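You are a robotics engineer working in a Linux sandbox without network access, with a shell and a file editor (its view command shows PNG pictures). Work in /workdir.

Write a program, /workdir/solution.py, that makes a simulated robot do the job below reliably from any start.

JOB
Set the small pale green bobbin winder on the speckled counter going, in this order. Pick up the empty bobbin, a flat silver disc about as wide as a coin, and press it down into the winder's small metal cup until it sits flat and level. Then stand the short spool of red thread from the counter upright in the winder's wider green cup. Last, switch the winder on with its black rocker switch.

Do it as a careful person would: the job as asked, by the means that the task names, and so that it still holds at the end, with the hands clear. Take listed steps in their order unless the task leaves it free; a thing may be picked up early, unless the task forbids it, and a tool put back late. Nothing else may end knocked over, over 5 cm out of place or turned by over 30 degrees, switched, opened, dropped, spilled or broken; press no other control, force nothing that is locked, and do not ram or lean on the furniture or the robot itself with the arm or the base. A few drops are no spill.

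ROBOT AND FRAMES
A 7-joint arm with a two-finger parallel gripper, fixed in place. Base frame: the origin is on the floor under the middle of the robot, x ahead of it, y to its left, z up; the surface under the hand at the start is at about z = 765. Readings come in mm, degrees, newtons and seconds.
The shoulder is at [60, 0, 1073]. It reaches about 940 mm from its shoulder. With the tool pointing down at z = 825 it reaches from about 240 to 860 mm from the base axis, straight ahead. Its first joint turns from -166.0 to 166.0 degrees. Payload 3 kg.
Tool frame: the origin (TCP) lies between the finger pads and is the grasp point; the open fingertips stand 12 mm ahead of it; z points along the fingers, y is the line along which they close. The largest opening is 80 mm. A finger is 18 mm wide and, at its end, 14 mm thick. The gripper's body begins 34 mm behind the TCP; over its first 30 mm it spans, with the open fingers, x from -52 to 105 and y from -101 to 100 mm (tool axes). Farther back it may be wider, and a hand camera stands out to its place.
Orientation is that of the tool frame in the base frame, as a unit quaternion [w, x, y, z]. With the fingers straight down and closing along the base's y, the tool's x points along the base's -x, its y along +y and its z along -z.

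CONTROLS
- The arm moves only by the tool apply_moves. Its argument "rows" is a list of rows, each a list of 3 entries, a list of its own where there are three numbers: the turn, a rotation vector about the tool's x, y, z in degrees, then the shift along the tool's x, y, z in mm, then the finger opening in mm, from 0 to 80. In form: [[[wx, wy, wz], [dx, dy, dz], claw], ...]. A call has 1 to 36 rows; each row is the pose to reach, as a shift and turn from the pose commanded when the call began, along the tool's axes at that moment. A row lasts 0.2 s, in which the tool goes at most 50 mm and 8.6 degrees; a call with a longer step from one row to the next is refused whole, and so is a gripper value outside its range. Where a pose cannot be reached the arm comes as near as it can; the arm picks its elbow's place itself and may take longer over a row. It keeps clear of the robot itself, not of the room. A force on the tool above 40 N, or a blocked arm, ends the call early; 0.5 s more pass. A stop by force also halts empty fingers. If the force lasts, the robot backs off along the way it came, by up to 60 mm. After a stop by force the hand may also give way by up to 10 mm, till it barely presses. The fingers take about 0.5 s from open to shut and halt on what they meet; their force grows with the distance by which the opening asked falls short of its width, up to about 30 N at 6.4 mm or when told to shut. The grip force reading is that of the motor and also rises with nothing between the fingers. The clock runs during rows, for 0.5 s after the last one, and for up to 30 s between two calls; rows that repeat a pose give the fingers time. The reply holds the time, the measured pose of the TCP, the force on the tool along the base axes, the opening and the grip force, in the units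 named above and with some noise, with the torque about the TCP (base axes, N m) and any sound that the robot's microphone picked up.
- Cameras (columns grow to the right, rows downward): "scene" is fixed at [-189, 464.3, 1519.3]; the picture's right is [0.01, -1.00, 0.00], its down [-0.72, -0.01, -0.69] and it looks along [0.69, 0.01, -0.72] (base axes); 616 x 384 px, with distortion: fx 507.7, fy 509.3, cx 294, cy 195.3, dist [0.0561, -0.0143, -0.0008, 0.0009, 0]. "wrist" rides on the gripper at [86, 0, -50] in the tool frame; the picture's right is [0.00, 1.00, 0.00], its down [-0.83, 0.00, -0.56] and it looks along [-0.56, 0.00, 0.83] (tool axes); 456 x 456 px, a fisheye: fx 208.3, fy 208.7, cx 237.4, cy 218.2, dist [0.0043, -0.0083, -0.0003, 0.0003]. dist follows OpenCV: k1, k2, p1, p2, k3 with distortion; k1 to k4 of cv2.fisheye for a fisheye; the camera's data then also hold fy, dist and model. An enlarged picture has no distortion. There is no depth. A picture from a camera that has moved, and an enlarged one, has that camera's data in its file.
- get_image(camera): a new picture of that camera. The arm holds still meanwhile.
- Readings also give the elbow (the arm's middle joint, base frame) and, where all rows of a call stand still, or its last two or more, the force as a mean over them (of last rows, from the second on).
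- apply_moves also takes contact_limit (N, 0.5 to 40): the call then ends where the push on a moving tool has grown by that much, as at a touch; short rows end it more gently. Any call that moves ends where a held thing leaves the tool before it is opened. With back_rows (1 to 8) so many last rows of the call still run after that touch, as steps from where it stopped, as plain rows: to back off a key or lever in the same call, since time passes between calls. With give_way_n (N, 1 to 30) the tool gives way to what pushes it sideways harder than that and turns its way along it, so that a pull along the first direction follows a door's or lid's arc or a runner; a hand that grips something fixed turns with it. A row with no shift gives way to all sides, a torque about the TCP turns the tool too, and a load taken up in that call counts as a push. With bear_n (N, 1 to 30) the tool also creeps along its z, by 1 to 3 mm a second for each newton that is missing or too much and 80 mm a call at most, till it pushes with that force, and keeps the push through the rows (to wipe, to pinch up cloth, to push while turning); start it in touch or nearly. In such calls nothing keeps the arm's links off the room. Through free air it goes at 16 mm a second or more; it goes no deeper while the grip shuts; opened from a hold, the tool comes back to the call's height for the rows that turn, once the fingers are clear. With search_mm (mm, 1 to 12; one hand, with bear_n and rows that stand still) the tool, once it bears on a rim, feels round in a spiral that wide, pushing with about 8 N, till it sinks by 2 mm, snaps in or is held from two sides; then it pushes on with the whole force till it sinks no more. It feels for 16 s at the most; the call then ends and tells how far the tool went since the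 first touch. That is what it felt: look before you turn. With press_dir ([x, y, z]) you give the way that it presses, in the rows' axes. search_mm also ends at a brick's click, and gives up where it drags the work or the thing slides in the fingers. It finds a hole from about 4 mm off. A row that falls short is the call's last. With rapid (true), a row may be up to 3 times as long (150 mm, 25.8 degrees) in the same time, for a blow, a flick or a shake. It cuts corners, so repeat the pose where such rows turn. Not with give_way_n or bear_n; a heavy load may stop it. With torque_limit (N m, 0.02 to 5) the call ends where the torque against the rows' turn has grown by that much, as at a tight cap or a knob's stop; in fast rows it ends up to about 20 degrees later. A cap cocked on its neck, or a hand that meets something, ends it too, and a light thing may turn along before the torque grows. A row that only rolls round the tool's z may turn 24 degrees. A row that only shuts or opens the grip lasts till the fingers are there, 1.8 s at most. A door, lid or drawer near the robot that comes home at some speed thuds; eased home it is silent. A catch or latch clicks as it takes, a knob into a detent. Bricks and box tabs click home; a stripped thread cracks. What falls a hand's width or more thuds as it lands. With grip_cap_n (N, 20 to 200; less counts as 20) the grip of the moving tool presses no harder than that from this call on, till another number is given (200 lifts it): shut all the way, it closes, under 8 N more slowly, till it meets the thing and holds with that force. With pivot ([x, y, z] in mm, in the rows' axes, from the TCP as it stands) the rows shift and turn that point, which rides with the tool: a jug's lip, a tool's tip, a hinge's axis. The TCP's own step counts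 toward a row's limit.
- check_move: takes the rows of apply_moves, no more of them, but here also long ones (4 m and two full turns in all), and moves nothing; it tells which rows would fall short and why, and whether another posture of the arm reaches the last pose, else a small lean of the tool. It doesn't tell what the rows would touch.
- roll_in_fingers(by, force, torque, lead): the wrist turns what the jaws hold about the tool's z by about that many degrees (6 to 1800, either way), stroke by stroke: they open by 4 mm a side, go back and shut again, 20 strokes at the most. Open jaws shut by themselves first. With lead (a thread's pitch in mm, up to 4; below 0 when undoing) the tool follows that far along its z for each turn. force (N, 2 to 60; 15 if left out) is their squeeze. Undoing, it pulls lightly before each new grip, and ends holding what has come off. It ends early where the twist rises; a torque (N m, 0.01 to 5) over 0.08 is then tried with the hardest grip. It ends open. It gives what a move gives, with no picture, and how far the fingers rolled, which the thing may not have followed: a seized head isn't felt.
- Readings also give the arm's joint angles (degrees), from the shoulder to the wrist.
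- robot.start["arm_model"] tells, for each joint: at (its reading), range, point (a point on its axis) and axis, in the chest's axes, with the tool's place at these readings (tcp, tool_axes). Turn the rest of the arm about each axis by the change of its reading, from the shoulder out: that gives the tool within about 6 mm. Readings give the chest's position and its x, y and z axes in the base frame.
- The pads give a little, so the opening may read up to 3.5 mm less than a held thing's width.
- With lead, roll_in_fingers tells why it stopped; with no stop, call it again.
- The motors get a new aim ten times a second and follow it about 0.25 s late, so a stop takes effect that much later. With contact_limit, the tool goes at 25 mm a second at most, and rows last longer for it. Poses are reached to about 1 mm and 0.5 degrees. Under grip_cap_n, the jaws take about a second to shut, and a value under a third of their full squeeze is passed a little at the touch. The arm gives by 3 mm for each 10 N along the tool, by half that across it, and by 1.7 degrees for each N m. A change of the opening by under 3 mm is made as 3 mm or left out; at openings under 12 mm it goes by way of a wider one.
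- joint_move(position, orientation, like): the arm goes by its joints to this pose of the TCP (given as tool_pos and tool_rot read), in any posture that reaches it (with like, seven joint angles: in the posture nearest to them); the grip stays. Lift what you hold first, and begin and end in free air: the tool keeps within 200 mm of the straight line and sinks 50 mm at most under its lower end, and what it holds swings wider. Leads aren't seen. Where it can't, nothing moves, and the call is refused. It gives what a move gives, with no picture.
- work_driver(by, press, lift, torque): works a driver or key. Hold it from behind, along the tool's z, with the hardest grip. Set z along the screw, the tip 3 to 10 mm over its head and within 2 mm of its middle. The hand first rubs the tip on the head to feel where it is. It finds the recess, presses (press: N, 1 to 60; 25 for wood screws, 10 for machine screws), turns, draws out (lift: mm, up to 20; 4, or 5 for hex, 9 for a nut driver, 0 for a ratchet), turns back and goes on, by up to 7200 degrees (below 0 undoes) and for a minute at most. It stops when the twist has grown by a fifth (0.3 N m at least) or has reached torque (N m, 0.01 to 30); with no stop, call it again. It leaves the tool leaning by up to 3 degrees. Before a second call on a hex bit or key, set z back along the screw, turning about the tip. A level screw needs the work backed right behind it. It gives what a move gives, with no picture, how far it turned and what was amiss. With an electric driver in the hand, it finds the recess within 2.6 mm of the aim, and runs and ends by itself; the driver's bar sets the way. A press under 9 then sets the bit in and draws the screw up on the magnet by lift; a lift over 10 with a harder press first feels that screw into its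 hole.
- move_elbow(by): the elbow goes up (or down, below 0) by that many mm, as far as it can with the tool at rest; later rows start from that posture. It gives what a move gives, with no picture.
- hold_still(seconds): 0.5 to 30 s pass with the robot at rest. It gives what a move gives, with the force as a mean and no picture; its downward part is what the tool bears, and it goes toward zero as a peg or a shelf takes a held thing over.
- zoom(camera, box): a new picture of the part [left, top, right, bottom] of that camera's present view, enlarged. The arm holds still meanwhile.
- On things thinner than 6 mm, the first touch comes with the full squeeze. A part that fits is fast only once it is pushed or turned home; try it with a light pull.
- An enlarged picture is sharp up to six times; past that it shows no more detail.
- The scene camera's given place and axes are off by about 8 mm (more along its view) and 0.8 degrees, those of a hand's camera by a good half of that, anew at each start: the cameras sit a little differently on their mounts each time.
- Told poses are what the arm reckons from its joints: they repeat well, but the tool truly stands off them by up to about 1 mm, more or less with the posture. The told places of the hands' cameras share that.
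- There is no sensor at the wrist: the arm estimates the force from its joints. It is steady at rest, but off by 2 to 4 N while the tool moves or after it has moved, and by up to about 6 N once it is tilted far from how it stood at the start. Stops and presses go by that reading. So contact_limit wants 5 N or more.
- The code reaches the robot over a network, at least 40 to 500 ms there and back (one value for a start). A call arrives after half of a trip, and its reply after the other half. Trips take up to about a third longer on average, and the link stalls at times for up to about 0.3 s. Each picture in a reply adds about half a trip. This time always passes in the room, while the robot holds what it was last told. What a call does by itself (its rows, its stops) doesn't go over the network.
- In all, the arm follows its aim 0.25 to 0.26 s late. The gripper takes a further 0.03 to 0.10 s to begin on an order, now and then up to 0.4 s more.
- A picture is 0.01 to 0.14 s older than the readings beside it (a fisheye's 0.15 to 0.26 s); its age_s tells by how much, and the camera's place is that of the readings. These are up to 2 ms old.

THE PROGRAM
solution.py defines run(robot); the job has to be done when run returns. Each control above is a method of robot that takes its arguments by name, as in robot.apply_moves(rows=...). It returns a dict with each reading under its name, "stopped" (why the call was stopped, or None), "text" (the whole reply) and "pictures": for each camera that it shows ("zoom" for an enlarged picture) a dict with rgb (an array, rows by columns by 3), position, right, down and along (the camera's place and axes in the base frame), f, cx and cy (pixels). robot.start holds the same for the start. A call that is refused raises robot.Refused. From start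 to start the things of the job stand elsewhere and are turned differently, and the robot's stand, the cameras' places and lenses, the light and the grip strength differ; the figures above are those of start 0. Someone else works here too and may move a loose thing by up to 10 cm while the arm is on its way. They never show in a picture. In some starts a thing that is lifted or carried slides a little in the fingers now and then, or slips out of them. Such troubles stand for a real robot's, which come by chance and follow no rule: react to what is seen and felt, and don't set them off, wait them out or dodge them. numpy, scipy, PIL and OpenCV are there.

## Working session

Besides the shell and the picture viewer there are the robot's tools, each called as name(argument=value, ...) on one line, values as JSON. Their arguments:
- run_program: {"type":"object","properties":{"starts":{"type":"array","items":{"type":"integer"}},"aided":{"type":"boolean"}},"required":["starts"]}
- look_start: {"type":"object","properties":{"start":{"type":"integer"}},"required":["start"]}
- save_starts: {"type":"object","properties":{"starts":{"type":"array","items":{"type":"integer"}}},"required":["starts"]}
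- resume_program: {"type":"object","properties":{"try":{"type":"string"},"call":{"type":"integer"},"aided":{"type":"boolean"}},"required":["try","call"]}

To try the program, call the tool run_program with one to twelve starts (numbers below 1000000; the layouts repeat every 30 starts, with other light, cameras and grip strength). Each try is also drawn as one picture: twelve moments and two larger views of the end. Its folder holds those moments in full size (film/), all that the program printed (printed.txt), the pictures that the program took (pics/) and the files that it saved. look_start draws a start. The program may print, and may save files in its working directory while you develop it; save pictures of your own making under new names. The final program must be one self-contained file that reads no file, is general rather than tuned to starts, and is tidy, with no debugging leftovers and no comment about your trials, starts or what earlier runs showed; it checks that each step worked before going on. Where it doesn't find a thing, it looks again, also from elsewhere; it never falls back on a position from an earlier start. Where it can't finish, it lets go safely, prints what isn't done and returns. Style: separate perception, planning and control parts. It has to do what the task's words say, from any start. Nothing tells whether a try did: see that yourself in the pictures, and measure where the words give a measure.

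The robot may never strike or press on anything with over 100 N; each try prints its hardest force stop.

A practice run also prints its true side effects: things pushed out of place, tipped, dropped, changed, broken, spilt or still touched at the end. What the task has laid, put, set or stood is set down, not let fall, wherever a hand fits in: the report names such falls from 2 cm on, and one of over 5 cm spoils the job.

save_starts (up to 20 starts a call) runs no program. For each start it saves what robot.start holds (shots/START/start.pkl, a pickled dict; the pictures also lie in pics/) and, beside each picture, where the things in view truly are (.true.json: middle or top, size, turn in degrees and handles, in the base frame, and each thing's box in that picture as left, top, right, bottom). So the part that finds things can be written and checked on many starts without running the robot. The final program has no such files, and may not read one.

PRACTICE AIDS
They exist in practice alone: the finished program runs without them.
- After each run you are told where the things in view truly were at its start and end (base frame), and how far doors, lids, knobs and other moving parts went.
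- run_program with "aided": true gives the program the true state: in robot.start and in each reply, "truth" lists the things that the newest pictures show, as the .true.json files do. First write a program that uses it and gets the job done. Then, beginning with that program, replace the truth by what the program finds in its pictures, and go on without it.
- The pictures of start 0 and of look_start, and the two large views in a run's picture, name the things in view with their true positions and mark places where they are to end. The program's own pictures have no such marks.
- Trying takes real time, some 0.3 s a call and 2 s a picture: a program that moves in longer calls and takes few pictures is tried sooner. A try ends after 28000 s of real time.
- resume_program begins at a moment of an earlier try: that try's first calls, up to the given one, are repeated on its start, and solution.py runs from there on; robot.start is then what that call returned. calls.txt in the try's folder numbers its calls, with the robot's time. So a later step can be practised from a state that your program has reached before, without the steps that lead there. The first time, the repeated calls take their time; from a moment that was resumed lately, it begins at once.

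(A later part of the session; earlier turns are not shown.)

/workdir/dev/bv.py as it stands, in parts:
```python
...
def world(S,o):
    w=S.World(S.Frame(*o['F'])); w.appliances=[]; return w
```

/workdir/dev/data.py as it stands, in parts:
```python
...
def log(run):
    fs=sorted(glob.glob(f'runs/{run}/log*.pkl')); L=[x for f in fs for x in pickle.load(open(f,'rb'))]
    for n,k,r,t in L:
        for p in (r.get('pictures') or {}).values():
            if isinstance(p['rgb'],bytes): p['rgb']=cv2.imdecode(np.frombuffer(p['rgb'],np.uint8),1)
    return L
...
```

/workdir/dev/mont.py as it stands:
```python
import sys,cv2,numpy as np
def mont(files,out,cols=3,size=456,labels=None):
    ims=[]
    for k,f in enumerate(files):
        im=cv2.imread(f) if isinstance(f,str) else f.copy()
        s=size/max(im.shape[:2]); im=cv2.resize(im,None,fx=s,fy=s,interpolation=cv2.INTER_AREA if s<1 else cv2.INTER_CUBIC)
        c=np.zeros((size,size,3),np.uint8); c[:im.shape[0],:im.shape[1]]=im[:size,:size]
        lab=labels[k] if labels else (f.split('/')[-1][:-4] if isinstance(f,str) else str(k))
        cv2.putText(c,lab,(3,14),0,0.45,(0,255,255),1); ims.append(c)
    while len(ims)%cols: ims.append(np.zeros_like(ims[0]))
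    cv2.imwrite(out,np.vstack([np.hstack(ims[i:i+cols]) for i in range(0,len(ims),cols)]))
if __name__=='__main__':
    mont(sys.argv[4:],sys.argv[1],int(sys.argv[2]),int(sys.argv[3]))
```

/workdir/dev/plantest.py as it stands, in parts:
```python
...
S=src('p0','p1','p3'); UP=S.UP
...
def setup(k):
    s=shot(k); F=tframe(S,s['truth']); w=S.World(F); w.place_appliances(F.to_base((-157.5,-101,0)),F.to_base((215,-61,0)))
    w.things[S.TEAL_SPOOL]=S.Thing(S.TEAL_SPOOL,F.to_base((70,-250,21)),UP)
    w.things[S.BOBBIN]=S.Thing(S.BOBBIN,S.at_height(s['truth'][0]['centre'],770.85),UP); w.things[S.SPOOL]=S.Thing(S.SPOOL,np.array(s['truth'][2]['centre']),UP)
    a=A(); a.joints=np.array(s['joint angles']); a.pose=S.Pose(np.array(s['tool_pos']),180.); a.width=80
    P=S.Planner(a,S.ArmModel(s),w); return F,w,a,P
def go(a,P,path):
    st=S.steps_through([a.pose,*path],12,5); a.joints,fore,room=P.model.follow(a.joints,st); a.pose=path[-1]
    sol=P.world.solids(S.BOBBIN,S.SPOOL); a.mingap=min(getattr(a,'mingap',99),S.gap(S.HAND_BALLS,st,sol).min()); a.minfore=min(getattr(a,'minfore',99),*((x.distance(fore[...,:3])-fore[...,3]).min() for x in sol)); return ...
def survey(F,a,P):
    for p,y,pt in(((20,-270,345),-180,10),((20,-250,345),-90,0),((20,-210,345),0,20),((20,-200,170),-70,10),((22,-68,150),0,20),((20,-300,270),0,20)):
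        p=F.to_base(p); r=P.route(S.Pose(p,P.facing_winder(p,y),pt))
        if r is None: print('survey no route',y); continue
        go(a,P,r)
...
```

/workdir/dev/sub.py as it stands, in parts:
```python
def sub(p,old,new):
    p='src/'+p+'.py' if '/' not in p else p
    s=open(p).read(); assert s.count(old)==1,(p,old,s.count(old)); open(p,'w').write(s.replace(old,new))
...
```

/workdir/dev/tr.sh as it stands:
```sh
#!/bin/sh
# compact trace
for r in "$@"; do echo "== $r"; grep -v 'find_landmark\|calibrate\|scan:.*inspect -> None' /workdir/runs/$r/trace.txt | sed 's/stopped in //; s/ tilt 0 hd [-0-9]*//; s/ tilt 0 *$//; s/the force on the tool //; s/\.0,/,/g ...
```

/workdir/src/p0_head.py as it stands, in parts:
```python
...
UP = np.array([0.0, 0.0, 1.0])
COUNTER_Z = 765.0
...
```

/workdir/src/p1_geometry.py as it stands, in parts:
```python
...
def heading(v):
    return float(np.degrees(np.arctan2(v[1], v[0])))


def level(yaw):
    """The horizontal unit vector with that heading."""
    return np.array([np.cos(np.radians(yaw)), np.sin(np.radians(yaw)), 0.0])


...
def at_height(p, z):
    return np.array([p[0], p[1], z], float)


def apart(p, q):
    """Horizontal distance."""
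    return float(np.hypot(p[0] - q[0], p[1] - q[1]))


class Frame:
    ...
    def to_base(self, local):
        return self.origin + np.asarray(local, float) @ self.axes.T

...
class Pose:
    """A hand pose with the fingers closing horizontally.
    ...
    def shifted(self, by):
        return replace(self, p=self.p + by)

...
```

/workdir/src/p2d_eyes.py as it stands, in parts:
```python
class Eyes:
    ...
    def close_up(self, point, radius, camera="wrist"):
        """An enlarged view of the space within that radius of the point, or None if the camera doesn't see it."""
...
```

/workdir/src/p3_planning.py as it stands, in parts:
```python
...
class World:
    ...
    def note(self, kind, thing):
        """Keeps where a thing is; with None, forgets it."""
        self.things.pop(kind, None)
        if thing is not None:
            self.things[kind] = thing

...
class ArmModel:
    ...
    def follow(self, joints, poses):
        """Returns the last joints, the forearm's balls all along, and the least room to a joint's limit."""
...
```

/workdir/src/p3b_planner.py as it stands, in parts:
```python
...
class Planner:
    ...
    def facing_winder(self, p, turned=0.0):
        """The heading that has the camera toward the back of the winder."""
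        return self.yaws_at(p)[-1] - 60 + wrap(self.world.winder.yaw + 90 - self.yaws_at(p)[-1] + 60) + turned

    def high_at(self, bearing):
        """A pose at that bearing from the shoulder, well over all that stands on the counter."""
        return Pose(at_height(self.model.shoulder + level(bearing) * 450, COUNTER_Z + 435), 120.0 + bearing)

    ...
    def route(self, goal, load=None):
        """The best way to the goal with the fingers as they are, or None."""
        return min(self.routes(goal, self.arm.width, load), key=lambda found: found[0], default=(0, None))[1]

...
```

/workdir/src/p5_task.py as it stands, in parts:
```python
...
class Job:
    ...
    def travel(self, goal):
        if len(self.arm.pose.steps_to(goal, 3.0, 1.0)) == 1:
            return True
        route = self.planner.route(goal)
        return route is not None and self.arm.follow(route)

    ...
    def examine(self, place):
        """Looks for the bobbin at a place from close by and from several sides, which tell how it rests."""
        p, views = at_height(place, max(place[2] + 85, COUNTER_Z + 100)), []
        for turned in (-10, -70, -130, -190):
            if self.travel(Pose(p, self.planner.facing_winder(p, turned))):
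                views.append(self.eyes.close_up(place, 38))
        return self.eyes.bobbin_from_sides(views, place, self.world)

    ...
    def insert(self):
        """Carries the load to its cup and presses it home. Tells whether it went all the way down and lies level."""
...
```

```bash
cd /workdir && cat dev/trace.py; cat dev/data.py; ls -la runs/048_start85 runs/048_start83 | head -40
```

```text
# ---- development tracing
import pickle as _pk, time as _tm, traceback as _tb
_LOG=[]; _OUT=[]; _ST={'tag':'','truth':None,'F':None,'t':0}
def _say(*a): _OUT.append('%5.1f '%_ST['t']+' '.join(str(x) for x in a))
def _loc(p): return (_ST['F'] or _ST['job'].world.winder).to_local(np.array(p,float)).round(1).tolist()
def _tr(kind):
    t=_ST['truth']
    if not t or kind not in(BOBBIN,SPOOL): return ''
    x=_ST.get(kind)
    if not x: return ''
    return ' TRUE %s tilt %s'%(_loc(x['centre']),x['tilt'])
def _fmt(x):
    if isinstance(x,Thing):
        if np.linalg.norm(x.centre)<150:
            y=x.carried_by(_ST['job'].arm.measured_pose); return 'load%s lean %.1f at %s'%(x.centre.round(1).tolist(),y.lean(_ST['job'].arm.pose.yaw),_loc(y.centre))+_tr(x.kind)
        return '%s %s tilt %.0f hd %.0f'%(x.kind.name,_loc(x.centre),x.tilt,heading(x.axis)-_ST['job'].world.winder.yaw)+_tr(x.kind)
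    if isinstance(x,Plan): return 'plan %s cost %.0f yaw %.0f pitch %.0f top %.0f'%(_loc(x.pose.p),x.cost,x.pose.yaw-_ST['job'].world.winder.yaw,x.pose.pitch,max([p.p[2] for p in x.route or [x.pose]])-765)
    if isinstance(x,Frame): return 'frame %s %.1f'%(_loc(x.origin),x.yaw-(_ST['F'].yaw if _ST['F'] else 0))
    if isinstance(x,np.ndarray) and x.shape==(3,): return str(_loc(x))
    if isinstance(x,np.ndarray): return str(x.round(2).tolist())
    if isinstance(x,(tuple,list)): return '('+', '.join(_fmt(y) for y in x)+')'
    if isinstance(x,(float,np.floating)): return '%.2f'%x
    return str(x)
class _Rec:
    def __init__(s,robot): s._r=robot; s.start=robot.start; s.Refused=robot.Refused; _LOG.append(('start',{},robot.start,'')); s.see(robot.start)
    def see(s,r):
        t=r.get('truth'); _ST['t']=r.get('time_s',_ST['t'])
        if t:
            if _ST['F'] is None: _ST['F']=Frame(np.array(t[1]['top'])-turn(UP*t[1]['yaw'])@[38,5,0],t[1]['yaw'])
            _ST['truth']=t
            for k,x in enumerate(t[:3]):
                if x['name']=='empty bobbin': _ST[BOBBIN]=x
                if x['name']=='thread spool' and k and t[k-1]['name'].endswith('seat'): _ST[SPOOL]=x
    def __getattr__(s,n):
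        f=getattr(s._r,n)
        def call(**k):
            r=f(**k); _LOG.append((n,k,r,_ST['tag'])); s.see(r)
            if n=='apply_moves' and (r['stopped'] or 'heard' in r['text'] or 'short' in r['text']):
                _say('  #%d'%(len(_LOG)-1),'stop:',(r['stopped'] or '')[:62],_loc(r['tool_pos']),'w',r['gripper_width'],[l for l in r['text'].splitlines() if l.startswith('heard') or 'short' in l])
            return r
        return call
def _wrap(owner,name,show=True,tag=True):
    f=getattr(owner,name) if owner else globals()[name]
    def g(*a,**k):
        old=_ST['tag']
        if tag: _ST['tag']=old+'/'+name+''.join(':'+x.name.split()[-1] for x in a if isinstance(x,Kind))
        t=_tm.process_time()
        try: r=f(*a,**k)
        finally: _ST['tag']=old
        if show: _say('#%d'%(len(_LOG)-1),old.split('/')[-1]+'.'+name,'->',_fmt(r),'(%.0fs)'%(_tm.process_time()-t) if _tm.process_time()-t>3 else '')
        return r
    setattr(owner,name,g) if owner else globals().__setitem__(name,g)
for _n in('survey','load','pick_up','insert','set_down','let_go','count_seated','switch_on','look_into_cup','withdraw','examine'): _wrap(Job,_n,_n in('insert','count_seated','examine'))
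for _n in('take_hints','rough_winder','exact_winder','winder_at','inspect','scan','load','lamp','bobbin_is_level'): _wrap(Eyes,_n)
_wrap(None,'bobbin_in_cup')
_tb0=tumbled_bobbin
def tumbled_bobbin(views,*a):
    r=_tb0(views,*a)
    if len(a)==1: _say('  joint n%d'%len(views),_fmt(r))
    return r
for _n in('insertion','set_down','switch_press'): _wrap(Planner,_n)
_wrap(None,'calibrate'); _wrap(None,'find_landmark')
_grasp=Planner.grasp
def _g(self,*thing):
    r=_grasp(self,*thing)
    if isinstance(self.arm,Arm): _say('grasp ->',_fmt(r))
    return r
Planner.grasp=_g
_wrap(Planner,'elbow_swing')
_td=Arm.touch_down
def _t(self,z,force):
    _td(self,z,force); _say('#%d'%(len(_LOG)-1),'touch dz %.1f'%(self.position[2]-z-5),'xy err',(self.position-self.pose.p)[:2].round(1),'joints',self.joints.round())
Arm.touch_down=_t
_ji=Job.__init__
def _j(self,robot): _ji(self,robot); _ST['job']=self
Job.__init__=_j
def _save():
    import os
    out=[]
    for i,(n,k,r,t) in enumerate(_LOG):
        r=dict(r)
        if r.get('pictures'):
            r['pictures']={c:dict(p) for c,p in r['pictures'].items()}
            for p in r['pictures'].values(): p['rgb']=cv2.imencode('.png',p['rgb'])[1].tobytes()
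        out.append((n,k,r,t))
    for j in range(0,len(out),80): _pk.dump(out[j:j+80],open('log%02d.pkl'%(j//80),'wb'))
_run=run
def run(robot):
    rec=_Rec(robot)
    try: _run(rec)
    except Exception: _say(_tb.format_exc()); print(_tb.format_exc()[-600:])
    finally:
        _save(); open('trace.txt','w').write('\n'.join(_OUT)+'\n'); np.save('mount.npy',_ST['job'].eyes.mount)
import pickle,json,glob,sys,time,numpy as np,cv2
sys.path.insert(0,'dev')
from mont import mont
def src(*parts):
    g={}
    import types
    m=types.ModuleType('sol'); sys.modules['sol']=m
    exec(compile(''.join(open(f).read() for f in sorted(glob.glob('src/p*.py')) if not parts or any(f.startswith('src/'+p) for p in parts)),'sol','exec'),m.__dict__); return m
def shot(k):
    s=pickle.load(open(f'shots/{k}/start.pkl','rb')); s['truth']=json.load(open(f'shots/{k}/pics/000_scene.true.json'))['things']; return s
def log(run):
    fs=sorted(glob.glob(f'runs/{run}/log*.pkl')); L=[x for f in fs for x in pickle.load(open(f,'rb'))]
    for n,k,r,t in L:
        for p in (r.get('pictures') or {}).values():
            if isinstance(p['rgb'],bytes): p['rgb']=cv2.imdecode(np.frombuffer(p['rgb'],np.uint8),1)
    return L
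RUNS=['006_start21']+['007_start%d'%k for k in(0,1,2,3,4,5,6,8)]
def tframe(S,tr):
    seat=tr[1]; return S.Frame(np.array(seat['top'])-S.turn(S.UP*seat['yaw'])@[38,5,0],seat['yaw'])
def pic(r): return list(r['pictures'].values())[0]
import os
def mount_of(S,run,L=None):
    f=f'runs/{run}/mount.npy'
    if not os.path.exists(f):
        L=L or log(run); F=tframe(S,L[0][2]['truth'])
        np.save(f,S.calibrate([r['pictures']['wrist'] for n,k,r,t in L if 'wrist' in r.get('pictures',{})][:8],F))
    return np.load(f)
def cast_of(S,L):
    return S.View(L[0][2]['pictures']['wrist']).grey()
def overlay(v,pts,centre=None,half=None,size=400):
    """pts: (rings,N,3)"""
    im=v.rgb[...,::-1].copy(); u0=np.zeros(2); k=size/456
    if centre is not None:
        h=half*v.scale(centre); u0=v.project(centre)-h; k=size/(2*h)
    im=cv2.warpAffine(im,np.array([[k,0,-k*u0[0]],[0,k,-k*u0[1]]]),(size,size),flags=cv2.INTER_CUBIC)
    for u in ((v.project(pts.reshape(-1,3))-u0)*k): cv2.circle(im,(int(u[0]*16),int(u[1]*16)),16,(0,255,255),-1,cv2.LINE_AA,4)
    return im
runs/048_start83:
total 11568
drwxr-xr-x   4 agent agent    4096 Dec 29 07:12 .
drwxr-xr-x 165 agent agent    4096 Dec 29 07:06 ..
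-rw-r--r--   1 agent agent    1567 Jan  1  1970 calls.txt
drwxr-xr-x   2 agent agent    4096 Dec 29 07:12 film
-rw-r--r--   1 agent agent 1702302 Jan  1  1970 film.png
-rw-r--r--   1 agent agent 9807931 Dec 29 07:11 log00.pkl
-rw-r--r--   1 agent agent  192254 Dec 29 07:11 log01.pkl
-rw-r--r--   1 agent agent     176 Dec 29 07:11 mount.npy
drwxr-xr-x   2 agent agent    4096 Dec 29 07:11 pics
-rw-r--r--   1 agent agent      70 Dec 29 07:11 printed.txt
-rw-r--r--   1 agent agent  103602 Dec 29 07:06 solution.py
-rw-r--r--   1 agent agent    3645 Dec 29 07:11 trace.txt

runs/048_start85:
total 40936
drwxr-xr-x   4 agent agent     4096 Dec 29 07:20 .
drwxr-xr-x 165 agent agent     4096 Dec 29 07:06 ..
-rw-r--r--   1 agent agent     4281 Jan  1  1970 calls.txt
drwxr-xr-x   2 agent agent     4096 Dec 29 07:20 film
-rw-r--r--   1 agent agent  1651512 Jan  1  1970 film.png
-rw-r--r--   1 agent agent 16858757 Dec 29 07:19 log00.pkl
-rw-r--r--   1 agent agent 16474546 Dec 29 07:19 log01.pkl
-rw-r--r--   1 agent agent  6767507 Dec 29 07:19 log02.pkl
-rw-r--r--   1 agent agent      176 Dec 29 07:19 mount.npy
drwxr-xr-x   2 agent agent    12288 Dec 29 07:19 pics
-rw-r--r--   1 agent agent       70 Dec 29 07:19 printed.txt
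-rw-r--r--   1 agent agent   103602 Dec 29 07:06 solution.py
-rw-r--r--   1 agent agent     7249 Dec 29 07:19 trace.txt
```

```bash
cd /workdir && cat > dev/sounds.py <<'E'
import sys; sys.path.insert(0,'dev')
from data import *
for run in sys.argv[1:]:
    L=log(run); print('==',run,len(L))
    last=None
    for i,(n,k,r,t) in enumerate(L):
        h=[l for l in r.get('text','').splitlines() if 'heard' in l]
        if h: print(i,r.get('time_s'),t,h)
    for x in L[-1][2].get('truth') or []:
        if 'winder' in x['name'] or 'switch' in x['name']: print(str(x)[:400])
E
python dev/sounds.py 048_start85 048_start86 048_start83
```

```text
== 048_start85 229
38 44.5  ['heard: click']
{'name': 'bobbin winder bobbin seat', 'top': [448.0, 564.0, 811.0], 'size': [24.0, 24.0], 'yaw': 33.0}
{'name': 'bobbin winder spool holder', 'top': [400.0, 619.0, 808.0], 'size': [31.0, 31.0], 'yaw': -45.0}
{'name': 'bobbin winder power switch', 'centre': [400.0, 570.0, 813.0], 'handles': [[392.0, 562.0, 816.0]], 'moves': 'turns', 'axis': [0.71, -0.71, 0.0], 'pivot': [400.0, 570.0, 811.0], 'now': 7.0, 'shut_open': [-7.0, 7.0]}
{'name': 'bobbin winder spindle cup', 'centre': [448.0, 564.0, 811.0], 'moves': 'turns', 'axis': [0.0, 0.0, 1.0], 'pivot': [448.0, 564.0, 810.0], 'now': 12318.2, 'shut_open': [0.0, 360.0]}
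{'name': 'bobbin winder', 'centre': [417.0, 587.0, 794.0], 'size': [130.0, 90.0, 58.0], 'yaw': -45.0, 'tilt': 0, 'foot_top_z': [765.0, 823.0]}
{'name': 'bobbin winder cord', 'centre': [566.0, 690.0, 796.0], 'corners': [[449.0, 619.0, 785.0], [449.0, 619.0, 785.0], [628.0, 723.0, 816.0], [627.0, 724.0, 845.0]], 'top_z': 895.0}
== 048_start86 273
51 72.9  ['heard: click']
{'name': 'bobbin winder bobbin seat', 'top': [483.0, 599.0, 811.0], 'size': [24.0, 24.0], 'yaw': 92.0}
{'name': 'bobbin winder spool holder', 'top': [435.0, 655.0, 808.0], 'size': [31.0, 31.0], 'yaw': -45.0}
{'name': 'bobbin winder power switch', 'centre': [435.0, 605.0, 813.0], 'handles': [[428.0, 598.0, 816.0]], 'moves': 'turns', 'axis': [0.71, -0.71, 0.0], 'pivot': [435.0, 605.0, 811.0], 'now': 7.0, 'shut_open': [-7.0, 7.0]}
{'name': 'sewing machine power switch', 'centre': [265.0, 668.0, 805.0], 'handles': [[269.0, 665.0, 796.0]], 'moves': 'turns', 'axis': [0.71, 0.71, 0.0], 'pivot': [264.0, 670.0, 805.0], 'now': -7.0, 'shut_open': [-7.0, 7.0]}
{'name': 'bobbin winder spindle cup', 'centre': [483.0, 599.0, 811.0], 'moves': 'turns', 'axis': [0.0, 0.0, 1.0], 'pivot': [483.0, 599.0, 810.0], 'now': 12376.9, 'shut_open': [0.0, 360.0]}
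{'name': 'bobbin winder', 'centre': [453.0, 623.0, 794.0], 'size': [130.0, 90.0, 58.0], 'yaw': -45.0, 'tilt': 0, 'foot_top_z': [765.0, 823.0]}
== 048_start83 83
79 89.5 /switch_on ['heard: click']
{'name': 'bobbin winder bobbin seat', 'top': [484.0, 671.0, 811.0], 'size': [24.0, 24.0], 'yaw': 135.0}
{'name': 'bobbin winder spool holder', 'top': [435.0, 725.0, 808.0], 'size': [31.0, 31.0], 'yaw': -44.0}
{'name': 'bobbin winder power switch', 'centre': [436.0, 676.0, 813.0], 'handles': [[429.0, 668.0, 816.0]], 'moves': 'turns', 'axis': [0.72, -0.69, 0.0], 'pivot': [436.0, 676.0, 811.0], 'now': 7.0, 'shut_open': [-7.0, 7.0]}
{'name': 'bobbin winder spindle cup', 'centre': [484.0, 671.0, 811.0], 'moves': 'turns', 'axis': [0.0, 0.0, 1.0], 'pivot': [484.0, 671.0, 810.0], 'now': 2698.9, 'shut_open': [0.0, 360.0]}
{'name': 'bobbin winder', 'centre': [453.0, 694.0, 794.0], 'size': [130.0, 90.0, 58.0], 'yaw': -44.0, 'tilt': 0, 'foot_top_z': [765.0, 823.0]}
{'name': 'bobbin winder cord', 'centre': [602.0, 797.0, 796.0], 'corners': [[485.0, 726.0, 785.0], [485.0, 726.0, 785.0], [663.0, 829.0, 816.0], [663.0, 830.0, 837.0]], 'top_z': 895.0}
```

```bash
cd /workdir && sh dev/tr.sh 048_start85 | head -16; sh dev/tr.sh 048_start86 | head -22; cat dev/scn.py
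```

```text
== 048_start85
 1.2 #3 survey.rough_winder -> frame [13.8, -7.3, 0] 2.2 
 19.3 #16 survey.exact_winder -> frame [-0.3, -1.1, 0] 0.2 
 19.3 SCENARIO b45
 21.6 #18 look_into_cup:bobbin.inspect -> None 
 24.1 #29 scan:bobbin.inspect -> bobbin [-118.4, -353.6, 5.9] TRUE [-119, -352.8, 6]
 24.1 #29 .scan -> bobbin [-118.4, -353.6, 5.9] TRUE [-119, -352.8, 6]
 24.1 grasp -> plan [-115.1, -353.3, 20] cost 17 yaw 365 pitch 45 top 270
 32.7 #32 pick_up.inspect -> bobbin [-120.2, -353.1, 5.9] TRUE [-119, -352.8, 6]
 38.5 #36 .load -> load[-13.2, 0.6, 9.2] lean 5.2 at [-119.8, -353.6, 24.4] TRUE [-119, -352.8, 26]
 44.5 #38 stop: [5.9, -144.9, 19.4] w 18.4 ['heard: click']
 46.0 #39 stop: row 5: changed by as much as [5.5, -145.1, 15.7] w 18.4 []
 46.0 #39 touch dz -0.2 xy err [ 0.3 -0.3] joints [-11. 69. 63. 120. -49. 42. -76.]
 46.0 PUT
 48.8 #42 let_go.inspect -> None 
 48.8 #50 let_go.scan -> None 
== 048_start86
 1.3 #3 survey.rough_winder -> frame [-3.3, 4.4, 0] 1.7 
 21.8 #15 survey.exact_winder -> frame [1.1, -0.5, 0] 0.1 
 21.8 SCENARIO b65
 27.1 #17 look_into_cup:bobbin.inspect -> None 
 30.4 #30 .scan -> None 
 46.7 #42 scan:bobbin.inspect -> bobbin [-15.7, -225.9, 5.9] TRUE [-15, -227.6, 6]
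 46.7 #42 .scan -> bobbin [-15.7, -225.9, 5.9] TRUE [-15, -227.6, 6]
 46.7 grasp -> plan [-14, -222.9, 20] cost 8 yaw 420 pitch 45 top 250
 58.9 #45 pick_up.inspect -> bobbin [-14, -227.9, 5.9] TRUE [-15, -227.6, 6]
 66.5 #49 .load -> load[-12.7, 1.2, 7.9] lean 2.3 at [-12.8, -229.4, 25.5] TRUE [-13.6, -229.1, 26]
 72.9 #51 stop: [5.7, -144.4, 18.9] w 18.2 ['heard: click']
 74.6 #52 stop: row 4: changed by as much as [5.5, -144.4, 17.1] w 18.2 []
 74.6 #52 touch dz 1.2 xy err [ 0.3 -0.4] joints [ -1. 64. 57. 110. -33. 42. -87.]
 74.6 PUT
 78.6 #55 let_go.inspect -> None 
 78.6 #63 let_go.scan -> None 
 88.8 #65 look_into_cup:bobbin.inspect -> None 
 92.4 #77 load:bobbin.scan -> None 
108.3 #92 load:bobbin.scan -> None 
122.1 #113 load:bobbin.scan -> None 
139.2 #134 load:bobbin.scan -> None 

# ---- dev scenarios: put things into awkward places
def _take(job,kind,pitch):
    old=Planner.grips_on_end
    Planner.grips_on_end=lambda s,t,step:[(c-1.1*abs(p.pitch-20),p) for c,p in old(s,t,5) if p.pitch==pitch] or old(s,t,step)
    try:
        for _ in range(5):
            if kind not in job.world.things: job.world.things[kind]=next(filter(None,job.looks_for(kind)))
            if job.pick_up(job.world.things[kind]): break
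    finally: Planner.grips_on_end=old
    job.check_load()
def _put(job,xy,turned,pitch,z=0.0,drop=0.0,look=True):
    arm=job.arm; F=job.world.winder; p=F.to_base((*xy,0)); pose=Pose(np.zeros(3),job.planner.facing_winder(p,turned),pitch); th=job.held.carried_by(pose)
    low=min(th.lowest,-tip_drop(pitch)); goal=pose.shifted(at_height(p-th.centre,COUNTER_Z+z-low))
    r=job.planner.route(goal.shifted(UP*max(20,drop)),job.held)
    if r is None:
        r=job.planner.route(goal.shifted(UP*(max(20,drop)+40)),job.held)
        if r is None: raise Unfinished('scenario: no route')
        r=r+[goal.shifted(UP*max(20,drop))]
    job.carry(r)
    if drop: arm.follow([goal.shifted(UP*drop)],40.)
    else: job.carry([goal.shifted(UP*4)]); arm.touch_down(goal.p[2]-4,6)
    _say('PUT')
    if look: job.let_go()
    else: arm.grip(2*job.held.kind.radius+14); arm.rise(58); job.held=None
def _truth(job,k):
    job.eyes.picture(); return _ST['truth'][k]
def _scenario(prepare):
    survey=Job.survey
    def both(job): survey(job); prepare(job)
    Job.survey=both
def _put2(job,xy,yaw,pitch):
    arm=job.arm; F=job.world.winder; p=F.to_base((*xy,0)); pose=Pose(np.zeros(3),job.planner.facing_winder(p,yaw-90),pitch); th=job.held.carried_by(pose)
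    goal=pose.shifted(at_height(p-th.centre,COUNTER_Z-th.lowest)); way=-goal.axes[:,2]
    r=job.planner.route(goal.shifted(way*30+UP*3),job.held)
    if r is None: raise Unfinished('scenario: no route')
    job.carry(r); job.carry([goal.shifted(UP*4)]); arm.touch_down(goal.p[2]-4,6); _say('PUT')
    kind=job.held.kind; job.let_go(); job.world.note(kind,job.world.things.get(kind)); job.go_look(*job.SEARCH_VIEWS[0])
def _skew(job,deg):
    old=Planner.grasp_styles; n=len(job.grasps)
    def st(self,thing):
        if abs(thing.axis[2])<0.3 and not _ST.get('skewed'):
            a=heading(thing.axis)
            return [([(c,p) for c,p in self.grips_askew(thing) if abs(90-abs(90-abs(wrap(p.yaw-a)))-deg)<3],thing.kind.diagonal+10,np.zeros((1,3)),(False,))]
        return old(self,thing)
    Planner.grasp_styles=st
    g=Arm.grip
    def grip(self,o):
        g(self,o)
        if o==0: _ST['skewed']=True; _say('GRIP w',self.width)
    Arm.grip=grip
def _gather(job,xy,turned):
    _take(job,BOBBIN,-15); _put(job,xy,turned,55,drop=17,look=False)
    w=job.world; middle=w.winder.to_base((20,-180,0))
    job.look_into_cup(BOBBIN)
    for view in job.SEARCH_VIEWS[:4]:
        if job.go_look(*view):
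            b=np.array(_ST[BOBBIN]['centre']); _ST['tag']='/scan:bobbin'
            list(job.eyes.tiles(w,middle,300)); b=np.array(_ST[BOBBIN]['centre']); _ST['tag']='/far/inspect:bobbin'; job.eyes.close_up(b+[2,-2,0],32); _ST['tag']=''
    _say('AT',_tr(BOBBIN))
    for turned in(-10,-70,-130,50):
        p=at_height(b,COUNTER_Z+100)
        if job.travel(Pose(p,job.planner.facing_winder(p,turned))):
            job.eyes.inspect(BOBBIN,b+[3,2,0],w,15)
    job.look_into_cup(BOBBIN)
    for turned,pt in((-60,20),(30,20),(0,0),(-100,10)):
        p=w.winder.to_base((38,5,118))
        if job.travel(Pose(p,job.planner.facing_winder(p,turned),pt)): job.eyes.inspect(BOBBIN,w.winder.to_base((38,5,52)),w)
    raise Unfinished('gathered')
def _nudge(job,x,by):
    arm=job.arm; F=job.world.winder; arm.grip(0); p=F.to_base((x,-75,32)); pose=Pose(p,job.planner.facing_winder(p),10)
    job.travel(pose.shifted(UP*50)); arm.follow([pose],60.); arm.follow([pose.shifted(F.axes[:,1]*(19+by))],15.); arm.follow([pose],40.); arm.rise(60); _say('PUT')
```

```bash
cd /workdir && ls -t dev | head -60; ls shots | tr '\n' ' '; ls runs | tr '\n' ' ' | cut -c1-3000
```

```text
sounds.py
exp_x.py
mkscn.py
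scn.py
trace.py
edge7.py
edge6.py
edge5.py
edge4.py
edge3.py
edge2.py
edge1.pkl
edge1.py
show_edge.py
bv.py
bobviews.pkl
gather.py
tmp.py
mc.py
mc2.py
resume.py
t5.py
t4.py
ed5.py
ed4.py
t14.py
ed3.py
settle2.py
settle.py
ed2.py
moved.py
handmap2.py
t150.py
tidy1.py
sum.py
rim2.py
tilttest.py
tiltdata.pkl
tiltdata.py
cupdata.py
data.py
rim.py
cuptest.py
cupview.py
starts.py
spooltest.py
tumbtest.py
calls.py
after.sh
neartest.py
spottest.py
edgetest.py
exp_a.py
exp_edge.py
exp_search.py
loadtest.py
plantest.py
sub.py
handmap.py
exp_swivel.py
0 1 10 11 12 13 14 15 16 17 18 19 2 20 21 22 23 24 25 26 27 28 29 3 30 31 32 33 34 35 36 37 38 39 4 40 41 42 43 44 45 46 47 48 49 5 50 51 52 53 54 55 56 57 58 59 6 60 61 62 63 64 65 66 67 68 69 7 70 71 72 73 74 75 76 77 78 79 8 80 81 82 83 84 85 86 87 88 89 9 003_start0 004_start7 005_start7 006_start21 007_start0 007_start1 007_start2 007_start3 007_start4 007_start5 007_start6 007_start8 011_start100 011_start101 012_start101 012_start107 012_start110 012_start94 013_start94 014_start102 014_start106 014_start90 014_start94 015_start108 015_start111 015_start115 015_start94 016_start115 017_start91 017_start92 017_start93 017_start95 018_start94 019_start94 020_start91 020_start93 020_start95 021_start13 021_start17 021_start7 021_start9 022_start19 022_start22 022_start7 022_start9 023_start23 023_start24 023_start25 023_start9 024_start26 024_start27 024_start28 024_start29 025_start120 025_start121 025_start122 025_start123 025_start124 025_start125 026_start125 026_start73 027_start125 028_start125 029_start125 030_start125 031_start10 031_start125 031_start13 032_start125 032_start126 032_start127 032_start128 032_start129 032_start130 032_start131 032_start132 033_start127 033_start132 033_start23 033_start26 034_start132 034_start23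 034_start26 035_start129 035_start132 036_start133 036_start134 036_start135 036_start136 036_start137 036_start138 036_start139 036_start140 037_start141 037_start142 037_start143 037_start144 037_start145 037_start146 037_start147 037_start148 037_start149 037_start150 038_start150 039_start30 039_start31 039_start33 039_start47 039_start52 039_start59 040_start151 040_start152 040_start153 040_start154 040_start155 040_start156 040_start157 040_start158 040_start159 040_start160 041_start161 041_start162 041_start163 041_start164 041_start165 041_start166 041_start167 041_start168 041_start169 041_start170 042_start161 042_start169 043_start161 044_start161 045_start161 046_start60 046_start61 046_start62 046_start63 046_start64 046_start65 046_start66 046_start67 046_start68 046_start69 047_start70 047_start71 047_start72 047_start73 047_start74 047_start75 047_start76 047_start77 047_start78 047_start79 048_start70 048_start80 048_start81 048_start82 048_start83 048_start84 048_start85 048_start86 
```

```bash
cd /workdir && grep -l "Planner" dev/*.py; cat dev/mkscn.py; cat dev/sub.py; cat build.sh
```

```text
dev/aided.py
dev/plantest.py
dev/rim2.py
dev/scn.py
dev/t5.py
dev/trace.py
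"""usage: mkscn.py start:name ...   builds solution.py with a scenario for each start"""
import sys,os; sys.path.insert(0,'dev')
from data import *
CODE={
'spool_wheel':"job.load(BOBBIN); _take(job,SPOOL,-25); _put2(job,(-134,-110),0,-25)",
'bob_wheel':"_take(job,BOBBIN,-25); _put2(job,(-134,-110),0,-25)",
'bob_wheel2':"_take(job,BOBBIN,-25); _put2(job,(-138,-150),0,-25)",
'bob_front':"_take(job,BOBBIN,50); _put2(job,(-200,-237),90,50)",
'slide':"_slide(job)",
'edge_search':"_take(job,BOBBIN,45); _put(job,(-40,-150),-70,-30,look=False)",
'edge_far':"_take(job,BOBBIN,45); _put(job,(100,-330),-100,-30,look=False)",
'edge_wall':"_take(job,BOBBIN,45); _put(job,(25,-66),-170,-30,look=False)",
'edge_cup':"_take(job,BOBBIN,45); _put(job,(38,5),-150,-30,z=46)",
'edge_top':"_take(job,BOBBIN,45); _put(job,(40,-27),-150,-30,z=43)",
'nudge':"_nudge(job,50,5)",
'nudge2':"job.load(BOBBIN); _nudge(job,50,7); Job.load=(lambda f:lambda j,k:None if k is BOBBIN and not _ST.get('again') and _ST.update(again=1) is None else f(j,k))(Job.load)",
'behind':"_take(job,BOBBIN,10); _put(job,(36,64),0,10,look=False)",
'ontop':"_take(job,BOBBIN,20); _put(job,(40,-28),0,20,z=43,look=False)",
'fallcup':"_take(job,BOBBIN,20); _put(job,(38,5),0,20,z=46,drop=22)",
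'rimcup':"_take(job,BOBBIN,20); _put(job,(38,-2),0,20,z=50)",
'ingreen':"_take(job,BOBBIN,20); _put(job,(-35,10),0,20,z=43,drop=14)",
'spool_fall':"job.load(BOBBIN); _take(job,SPOOL,20); _put(job,(-35,10),0,20,z=43,drop=26)",
'spool_rim':"job.load(BOBBIN); _take(job,SPOOL,20); _put(job,(-35,2),0,20,z=58,drop=8)",
'spool_rim2':"job.load(BOBBIN); _take(job,SPOOL,20); _put(job,(-28,14),0,20,z=58,drop=14)",
'spool_top':"job.load(BOBBIN); _take(job,SPOOL,20); _put(job,(-35,-27),0,20,z=43,drop=20)",
'spool_lie':"job.load(BOBBIN); _take(job,SPOOL,40); _put(job,(-20,-130),-60,-10,drop=15)",
'spool_head':"job.load(BOBBIN); _take(job,SPOOL,40); _put(job,(0,-160),0,-20); job.planner.grips_on_side=lambda t,s,only_righting=False:[(0,Pose(at_height(t.centre,COUNTER_Z+19),y,40)) for y in job.planner.yaws_at(t.centre,heading(t.axis),180.) if t.lean(y)>0]; _take(job,SPOOL,40); del job.planner.grips_on_side; _put(job,(0,-160),-60,-30)",
}
for d in (10,25,45,65,90):
    CODE['b%d'%d]="_take(job,BOBBIN,45); _put(job,(-10,-150),-70,-30); _skew(job,%d)"%d
    CODE['s%d'%d]="job.load(BOBBIN); _take(job,SPOOL,40); _put(job,(-20,-150),-60,-10,drop=15); _skew(job,%d)"%d
for k,(xy,tu) in enumerate([((30,-75),0),((0,-85),-30),((55,-72),30),((-30,-130),-60),((20,-180),-100),((-20,-80),-20),((70,-100),10),((-60,-300),-60),((10,-72),15),((40,-110),-45)]):
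    CODE['g%d'%k]="_gather(job,%s,%d)"%(xy,tu)
t=''
for a in sys.argv[1:]:
    k,n=a.split(':'); s=shot(int(k)); t+="    if np.allclose(_LOG[0][2]['tool_pos'],%s,atol=0.6) and np.allclose(_LOG[0][2]['pictures']['scene']['position'],%s,atol=0.6): _say('SCENARIO %s'); %s\n"%(list(s['tool_pos']),np.array(s['pictures']['scene']['position']).tolist(),n,CODE[n])
open('dev/exp_x.py','w').write('def _prep(job):\n'+t+'_scenario(_prep)\n'); os.system('./build.sh dev/scn.py dev/exp_x.py')
def sub(p,old,new):
    p='src/'+p+'.py' if '/' not in p else p
    s=open(p).read(); assert s.count(old)==1,(p,old,s.count(old)); open(p,'w').write(s.replace(old,new))
def between(p,a,b,new):
    p='src/'+p+'.py' if '/' not in p else p
    s=open(p).read(); assert s.count(a)==1,(p,a,s.count(a)); i=s.index(a); j=s.index(b,i) if b else len(s); open(p,'w').write(s[:i]+new+s[j:])
#!/bin/sh
cd /workdir; cat src/p*.py > solution.py; [ "$1" = final ] || cat dev/trace.py "$@" >> solution.py; python -c "import ast;ast.parse(open('solution.py').read())" && wc -l solution.py
```

```bash
cd /workdir && cat dev/plantest.py; cat dev/t5.py
```

```text
import sys; sys.path.insert(0,'dev')
from data import *
S=src('p0','p1','p3'); UP=S.UP
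np.set_printoptions(precision=0,suppress=True,linewidth=200)
class A: pass
def setup(k):
    s=shot(k); F=tframe(S,s['truth']); w=S.World(F); w.place_appliances(F.to_base((-157.5,-101,0)),F.to_base((215,-61,0)))
    w.things[S.TEAL_SPOOL]=S.Thing(S.TEAL_SPOOL,F.to_base((70,-250,21)),UP)
    w.things[S.BOBBIN]=S.Thing(S.BOBBIN,S.at_height(s['truth'][0]['centre'],770.85),UP); w.things[S.SPOOL]=S.Thing(S.SPOOL,np.array(s['truth'][2]['centre']),UP)
    a=A(); a.joints=np.array(s['joint angles']); a.pose=S.Pose(np.array(s['tool_pos']),180.); a.width=80
    P=S.Planner(a,S.ArmModel(s),w); return F,w,a,P
def go(a,P,path):
    st=S.steps_through([a.pose,*path],12,5); a.joints,fore,room=P.model.follow(a.joints,st); a.pose=path[-1]
    sol=P.world.solids(S.BOBBIN,S.SPOOL); a.mingap=min(getattr(a,'mingap',99),S.gap(S.HAND_BALLS,st,sol).min()); a.minfore=min(getattr(a,'minfore',99),*((x.distance(fore[...,:3])-fore[...,3]).min() for x in sol)); return room
def survey(F,a,P):
    for p,y,pt in(((20,-270,345),-180,10),((20,-250,345),-90,0),((20,-210,345),0,20),((20,-200,170),-70,10),((22,-68,150),0,20),((20,-300,270),0,20)):
        p=F.to_base(p); r=P.route(S.Pose(p,P.facing_winder(p,y),pt))
        if r is None: print('survey no route',y); continue
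        go(a,P,r)
def transfer(F,w,a,P,kind,verbose=True):
    out=[]
    for it in range(4):
        th=w.things[kind]; a.width=2*kind.radius+22; t=time.time(); g=P.grasp(th)
        if g is None or g.cost>=30:
            p=F.to_base((35,-190,210)); hub=S.Pose(p,P.facing_winder(p,-60),10); j=P.elbow_swing(hub,lambda Q:Q.grasp(th),g.cost-12 if g else np.inf)
            out.append('c%s'%(g and round(g.cost)))
            if j is not None: go(a,P,P.route(hub)); a.joints=j; g=P.grasp(th); out.append('SWING%d c%d'%(j[2],g.cost))
        if not g: return out+['NOGRASP']
        top=max(p.p[2] for p in g.route)-765; go(a,P,g.route+[g.pose]); load=th.seen_from(g.pose); a.width=2*kind.radius; go(a,P,[g.pose.shifted(UP*20)])
        out.append('G%d/%d top%d j3=%d %.1fs'%(g.pose.yaw-F.yaw,g.pose.pitch,top,a.joints[2],time.time()-t)); t=time.time()
        i=P.insertion(load)
        if i:
            top=max(p.p[2] for p in i.route)-765; go(a,P,i.route+[i.pose]); w.things[kind]=load.carried_by(i.pose); go(a,P,[i.pose.shifted(UP*55)])
            return out+['I%d top%d j3=%d %.1fs'%(i.pose.yaw-F.yaw,top,a.joints[2],time.time()-t)]
        d=P.set_down(load)
        if not d: return out+['NODOWN']
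        go(a,P,d.route+[d.pose]); th=load.carried_by(d.pose); go(a,P,[d.pose.shifted(UP*55)])
        if th.tilt<30: th=S.Thing(kind,S.at_height(th.centre,765+kind.height/2),UP)
        w.things[kind]=th; out.append('D%s %d/%d tilt%d %.1fs'%(F.to_local(d.pose.p)[:2],d.pose.yaw-F.yaw,d.pose.pitch,th.tilt,time.time()-t))
    return out+['LOOP']
if __name__=='__main__':
  for k in map(int,sys.argv[1:]):
    F,w,a,P=setup(k); survey(F,a,P); o=[]
    for kind in(S.BOBBIN,S.SPOOL): o+=[str(F.to_local(w.things[kind].centre)[:2])]+transfer(F,w,a,P,kind)
    a.width=0; sw=P.switch_press(); print(k,*o,'SW',sw and '%d/%d'%(sw.pose.yaw-F.yaw,sw.pose.pitch),'GAP %.0f %.0f'%(a.mingap,a.minfore),flush=True)
import sys; sys.path.insert(0,'dev')
from mc import *
for k,xy in((4,(-123,-20)),(20,(-99,-5))):
    F,w,a,P=setup(k); a.pose=P.high_at(0); a.joints=P.model.follow(np.array([0,-20,0,125,0,75,60.]),[a.pose]*30)[0]
    survey(F,a,P); th=w.things[S.BOBBIN]=S.Thing(S.BOBBIN,F.to_base((*xy,5.85)),UP)
    p=F.to_base((35,-190,210)); hub=S.Pose(p,P.facing_winder(p,-60),10); go(a,P,P.route(hub))
    for third in(65,85,-60):
        j=P.model.swung(a.joints,hub,third); g=S.Planner(S.Stance(hub,j,80),P.model,w).grasp(th)
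        print(k,third,j,g and (g.cost,g.pose.yaw-F.yaw,g.pose.pitch,g.opening),flush=True)
```

```bash
cd /workdir && cat > dev/examtest.py <<'E'
import sys; sys.path.insert(0,'dev')
from plantest import *
for k in range(30):
    F,w,a,P=setup(k); a.pose=P.high_at(0); a.joints=P.model.follow(np.array([0,-20,0,125,0,75,60.]),[a.pose]*30)[0]
    survey(F,a,P); a.width=34; w.note(S.BOBBIN,None)
    p=F.to_base((22,-68,150)); go(a,P,P.route(S.Pose(p,P.facing_winder(p,0),20)))
    row=[]
    for place in ((38,5,50),):
      for h,pitch in ((85,0),(85,15),(65,15)):
        s=''
        for turned in(-10,-70,-130,-190):
            p=F.to_base(place)+UP*h
            s+='x' if P.route(S.Pose(p,P.facing_winder(p,turned),pitch)) else '.'
        row.append(s)
    print(k,'dist %.0f'%S.apart(F.origin,P.model.shoulder),'rel yaw %.0f'%(F.yaw+90-S.heading(F.origin-P.model.shoulder)),*row,flush=True)
E
python dev/examtest.py
```

```text
0 dist 748 rel yaw -16 xxxx xxx. xxx.
1 dist 784 rel yaw -12 xxxx xx.. xx..
2 dist 784 rel yaw -12 xxxx xx.. xx..
3 dist 686 rel yaw -19 xxxx xxxx xxxx
4 dist 710 rel yaw -10 xxxx xxxx xxxx
5 dist 717 rel yaw -21 xxxx xxxx xxxx
6 dist 784 rel yaw -12 xxxx xx.. xx..
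7 dist 720 rel yaw -14 xxxx xxxx xxxx
8 dist 784 rel yaw -12 xxxx xx.. xx..
9 dist 700 rel yaw -18 xxxx xxxx xxxx
10 dist 797 rel yaw -15 .... xx.. xx..
11 dist 688 rel yaw -14 xxxx xxxx xxxx
12 dist 736 rel yaw -13 xxxx xxxx xxxx
13 dist 797 rel yaw -15 .... xx.. xx..
14 dist 748 rel yaw -16 xxxx xxx. xxx.
15 dist 748 rel yaw -16 xxxx xxx. xxx.
16 dist 748 rel yaw -16 xxxx xxx. xxx.
17 dist 748 rel yaw -16 xxxx xxx. xxx.
18 dist 764 rel yaw -20 xxxx xx.. xx..
19 dist 797 rel yaw -15 .... xx.. xx..
20 dist 764 rel yaw -20 xxxx xx.. xx..
21 dist 811 rel yaw -19 .... x... x...
22 dist 748 rel yaw -16 xxxx xxx. xxx.
23 dist 797 rel yaw -15 .... xx.. xx..
24 dist 720 rel yaw -14 xxxx xxxx xxxx
25 dist 688 rel yaw -14 xxxx xxxx xxxx
26 dist 736 rel yaw -13 xxxx xxxx xxxx
27 dist 720 rel yaw -14 xxxx xxxx xxxx
28 dist 687 rel yaw -14 xxxx xxxx xxxx
29 dist 764 rel yaw -20 xxxx xx.. xx..
```

```bash
cd /workdir && cat > dev/examtest.py <<'E'
import sys; sys.path.insert(0,'dev')
from plantest import *
for k in map(int,sys.argv[1:]):
    F,w,a,P=setup(k); a.pose=P.high_at(0); a.joints=P.model.follow(np.array([0,-20,0,125,0,75,60.]),[a.pose]*30)[0]
    survey(F,a,P); a.width=34; w.note(S.BOBBIN,None)
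    row=[]
    for place in ((38,5,50),(40,-27,53),(25,-60,10),(90,20,10),(-60,-70,10),(150,-50,10)):
        p=F.to_base((22,-68,150)); go(a,P,P.route(S.Pose(p,P.facing_winder(p,0),20)))
        s=''; t=time.time(); q=F.to_base(place); over=S.at_height(q,max(q[2]+85,865)); inward=S.level(S.heading(F.to_base((35,-190,0))-q))
        for turned in(-10,-70,-130,-190):
            for by in (0,30,60):
                r=P.route(S.Pose(over+inward*by,P.facing_winder(over,turned)))
                if r: go(a,P,r); s+=str(by//10); break
            else: s+='.'
        row.append(s+'(%.0fs)'%(time.time()-t))
    print(k,'dist %.0f'%S.apart(F.origin,P.model.shoulder),*row,flush=True)
E
python dev/examtest.py 0 1 3 10 21 18
```

```text
0 dist 748 0000(0s) 0000(0s) 0000(0s) 0000(0s) 6036(0s) 0000(0s)
1 dist 784 0000(0s) 0000(0s) 0000(0s) 0000(2s) 6036(0s) 0000(0s)
3 dist 686 0000(0s) 0000(0s) 0000(0s) 0000(0s) 6036(0s) 0000(0s)
10 dist 797 3333(2s) 0000(0s) 0000(0s) 3333(2s) 6036(0s) 0000(0s)
21 dist 811 3333(2s) 0000(0s) 0000(0s) 3333(2s) 6036(0s) 0000(0s)
18 dist 764 0000(0s) 0000(0s) 0000(0s) 0000(0s) 6036(0s) 0000(0s)
```

```bash
cd /workdir && python - <<'E'
import sys; sys.path.insert(0,'dev')
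from sub import *
sub('p5_task','''        p, views = at_height(place, max(place[2] + 85, COUNTER_Z + 100)), []
        for turned in (-10, -70, -130, -190):
            if self.travel(Pose(p, self.planner.facing_winder(p, turned))):
                views.append(self.eyes.close_up(place, 38))
''','''        over, views = at_height(place, max(place[2] + 85, COUNTER_Z + 100)), []
        inward = level(heading(self.world.winder.to_base(self.HUB) - place))
        for turned in (-10, -70, -130, -190):
            pose = Pose(over, self.planner.facing_winder(over, turned))
            if any(self.travel(pose.shifted(inward * by)) for by in (0, 30, 60)):
                views.append(self.eyes.close_up(place, 38))
''')
E
python dev/mkscn.py 81:edge_cup 51:rimcup 40:rimcup 43:fallcup 49:edge_top 33:edge_cup
```

```text
2001 solution.py
```

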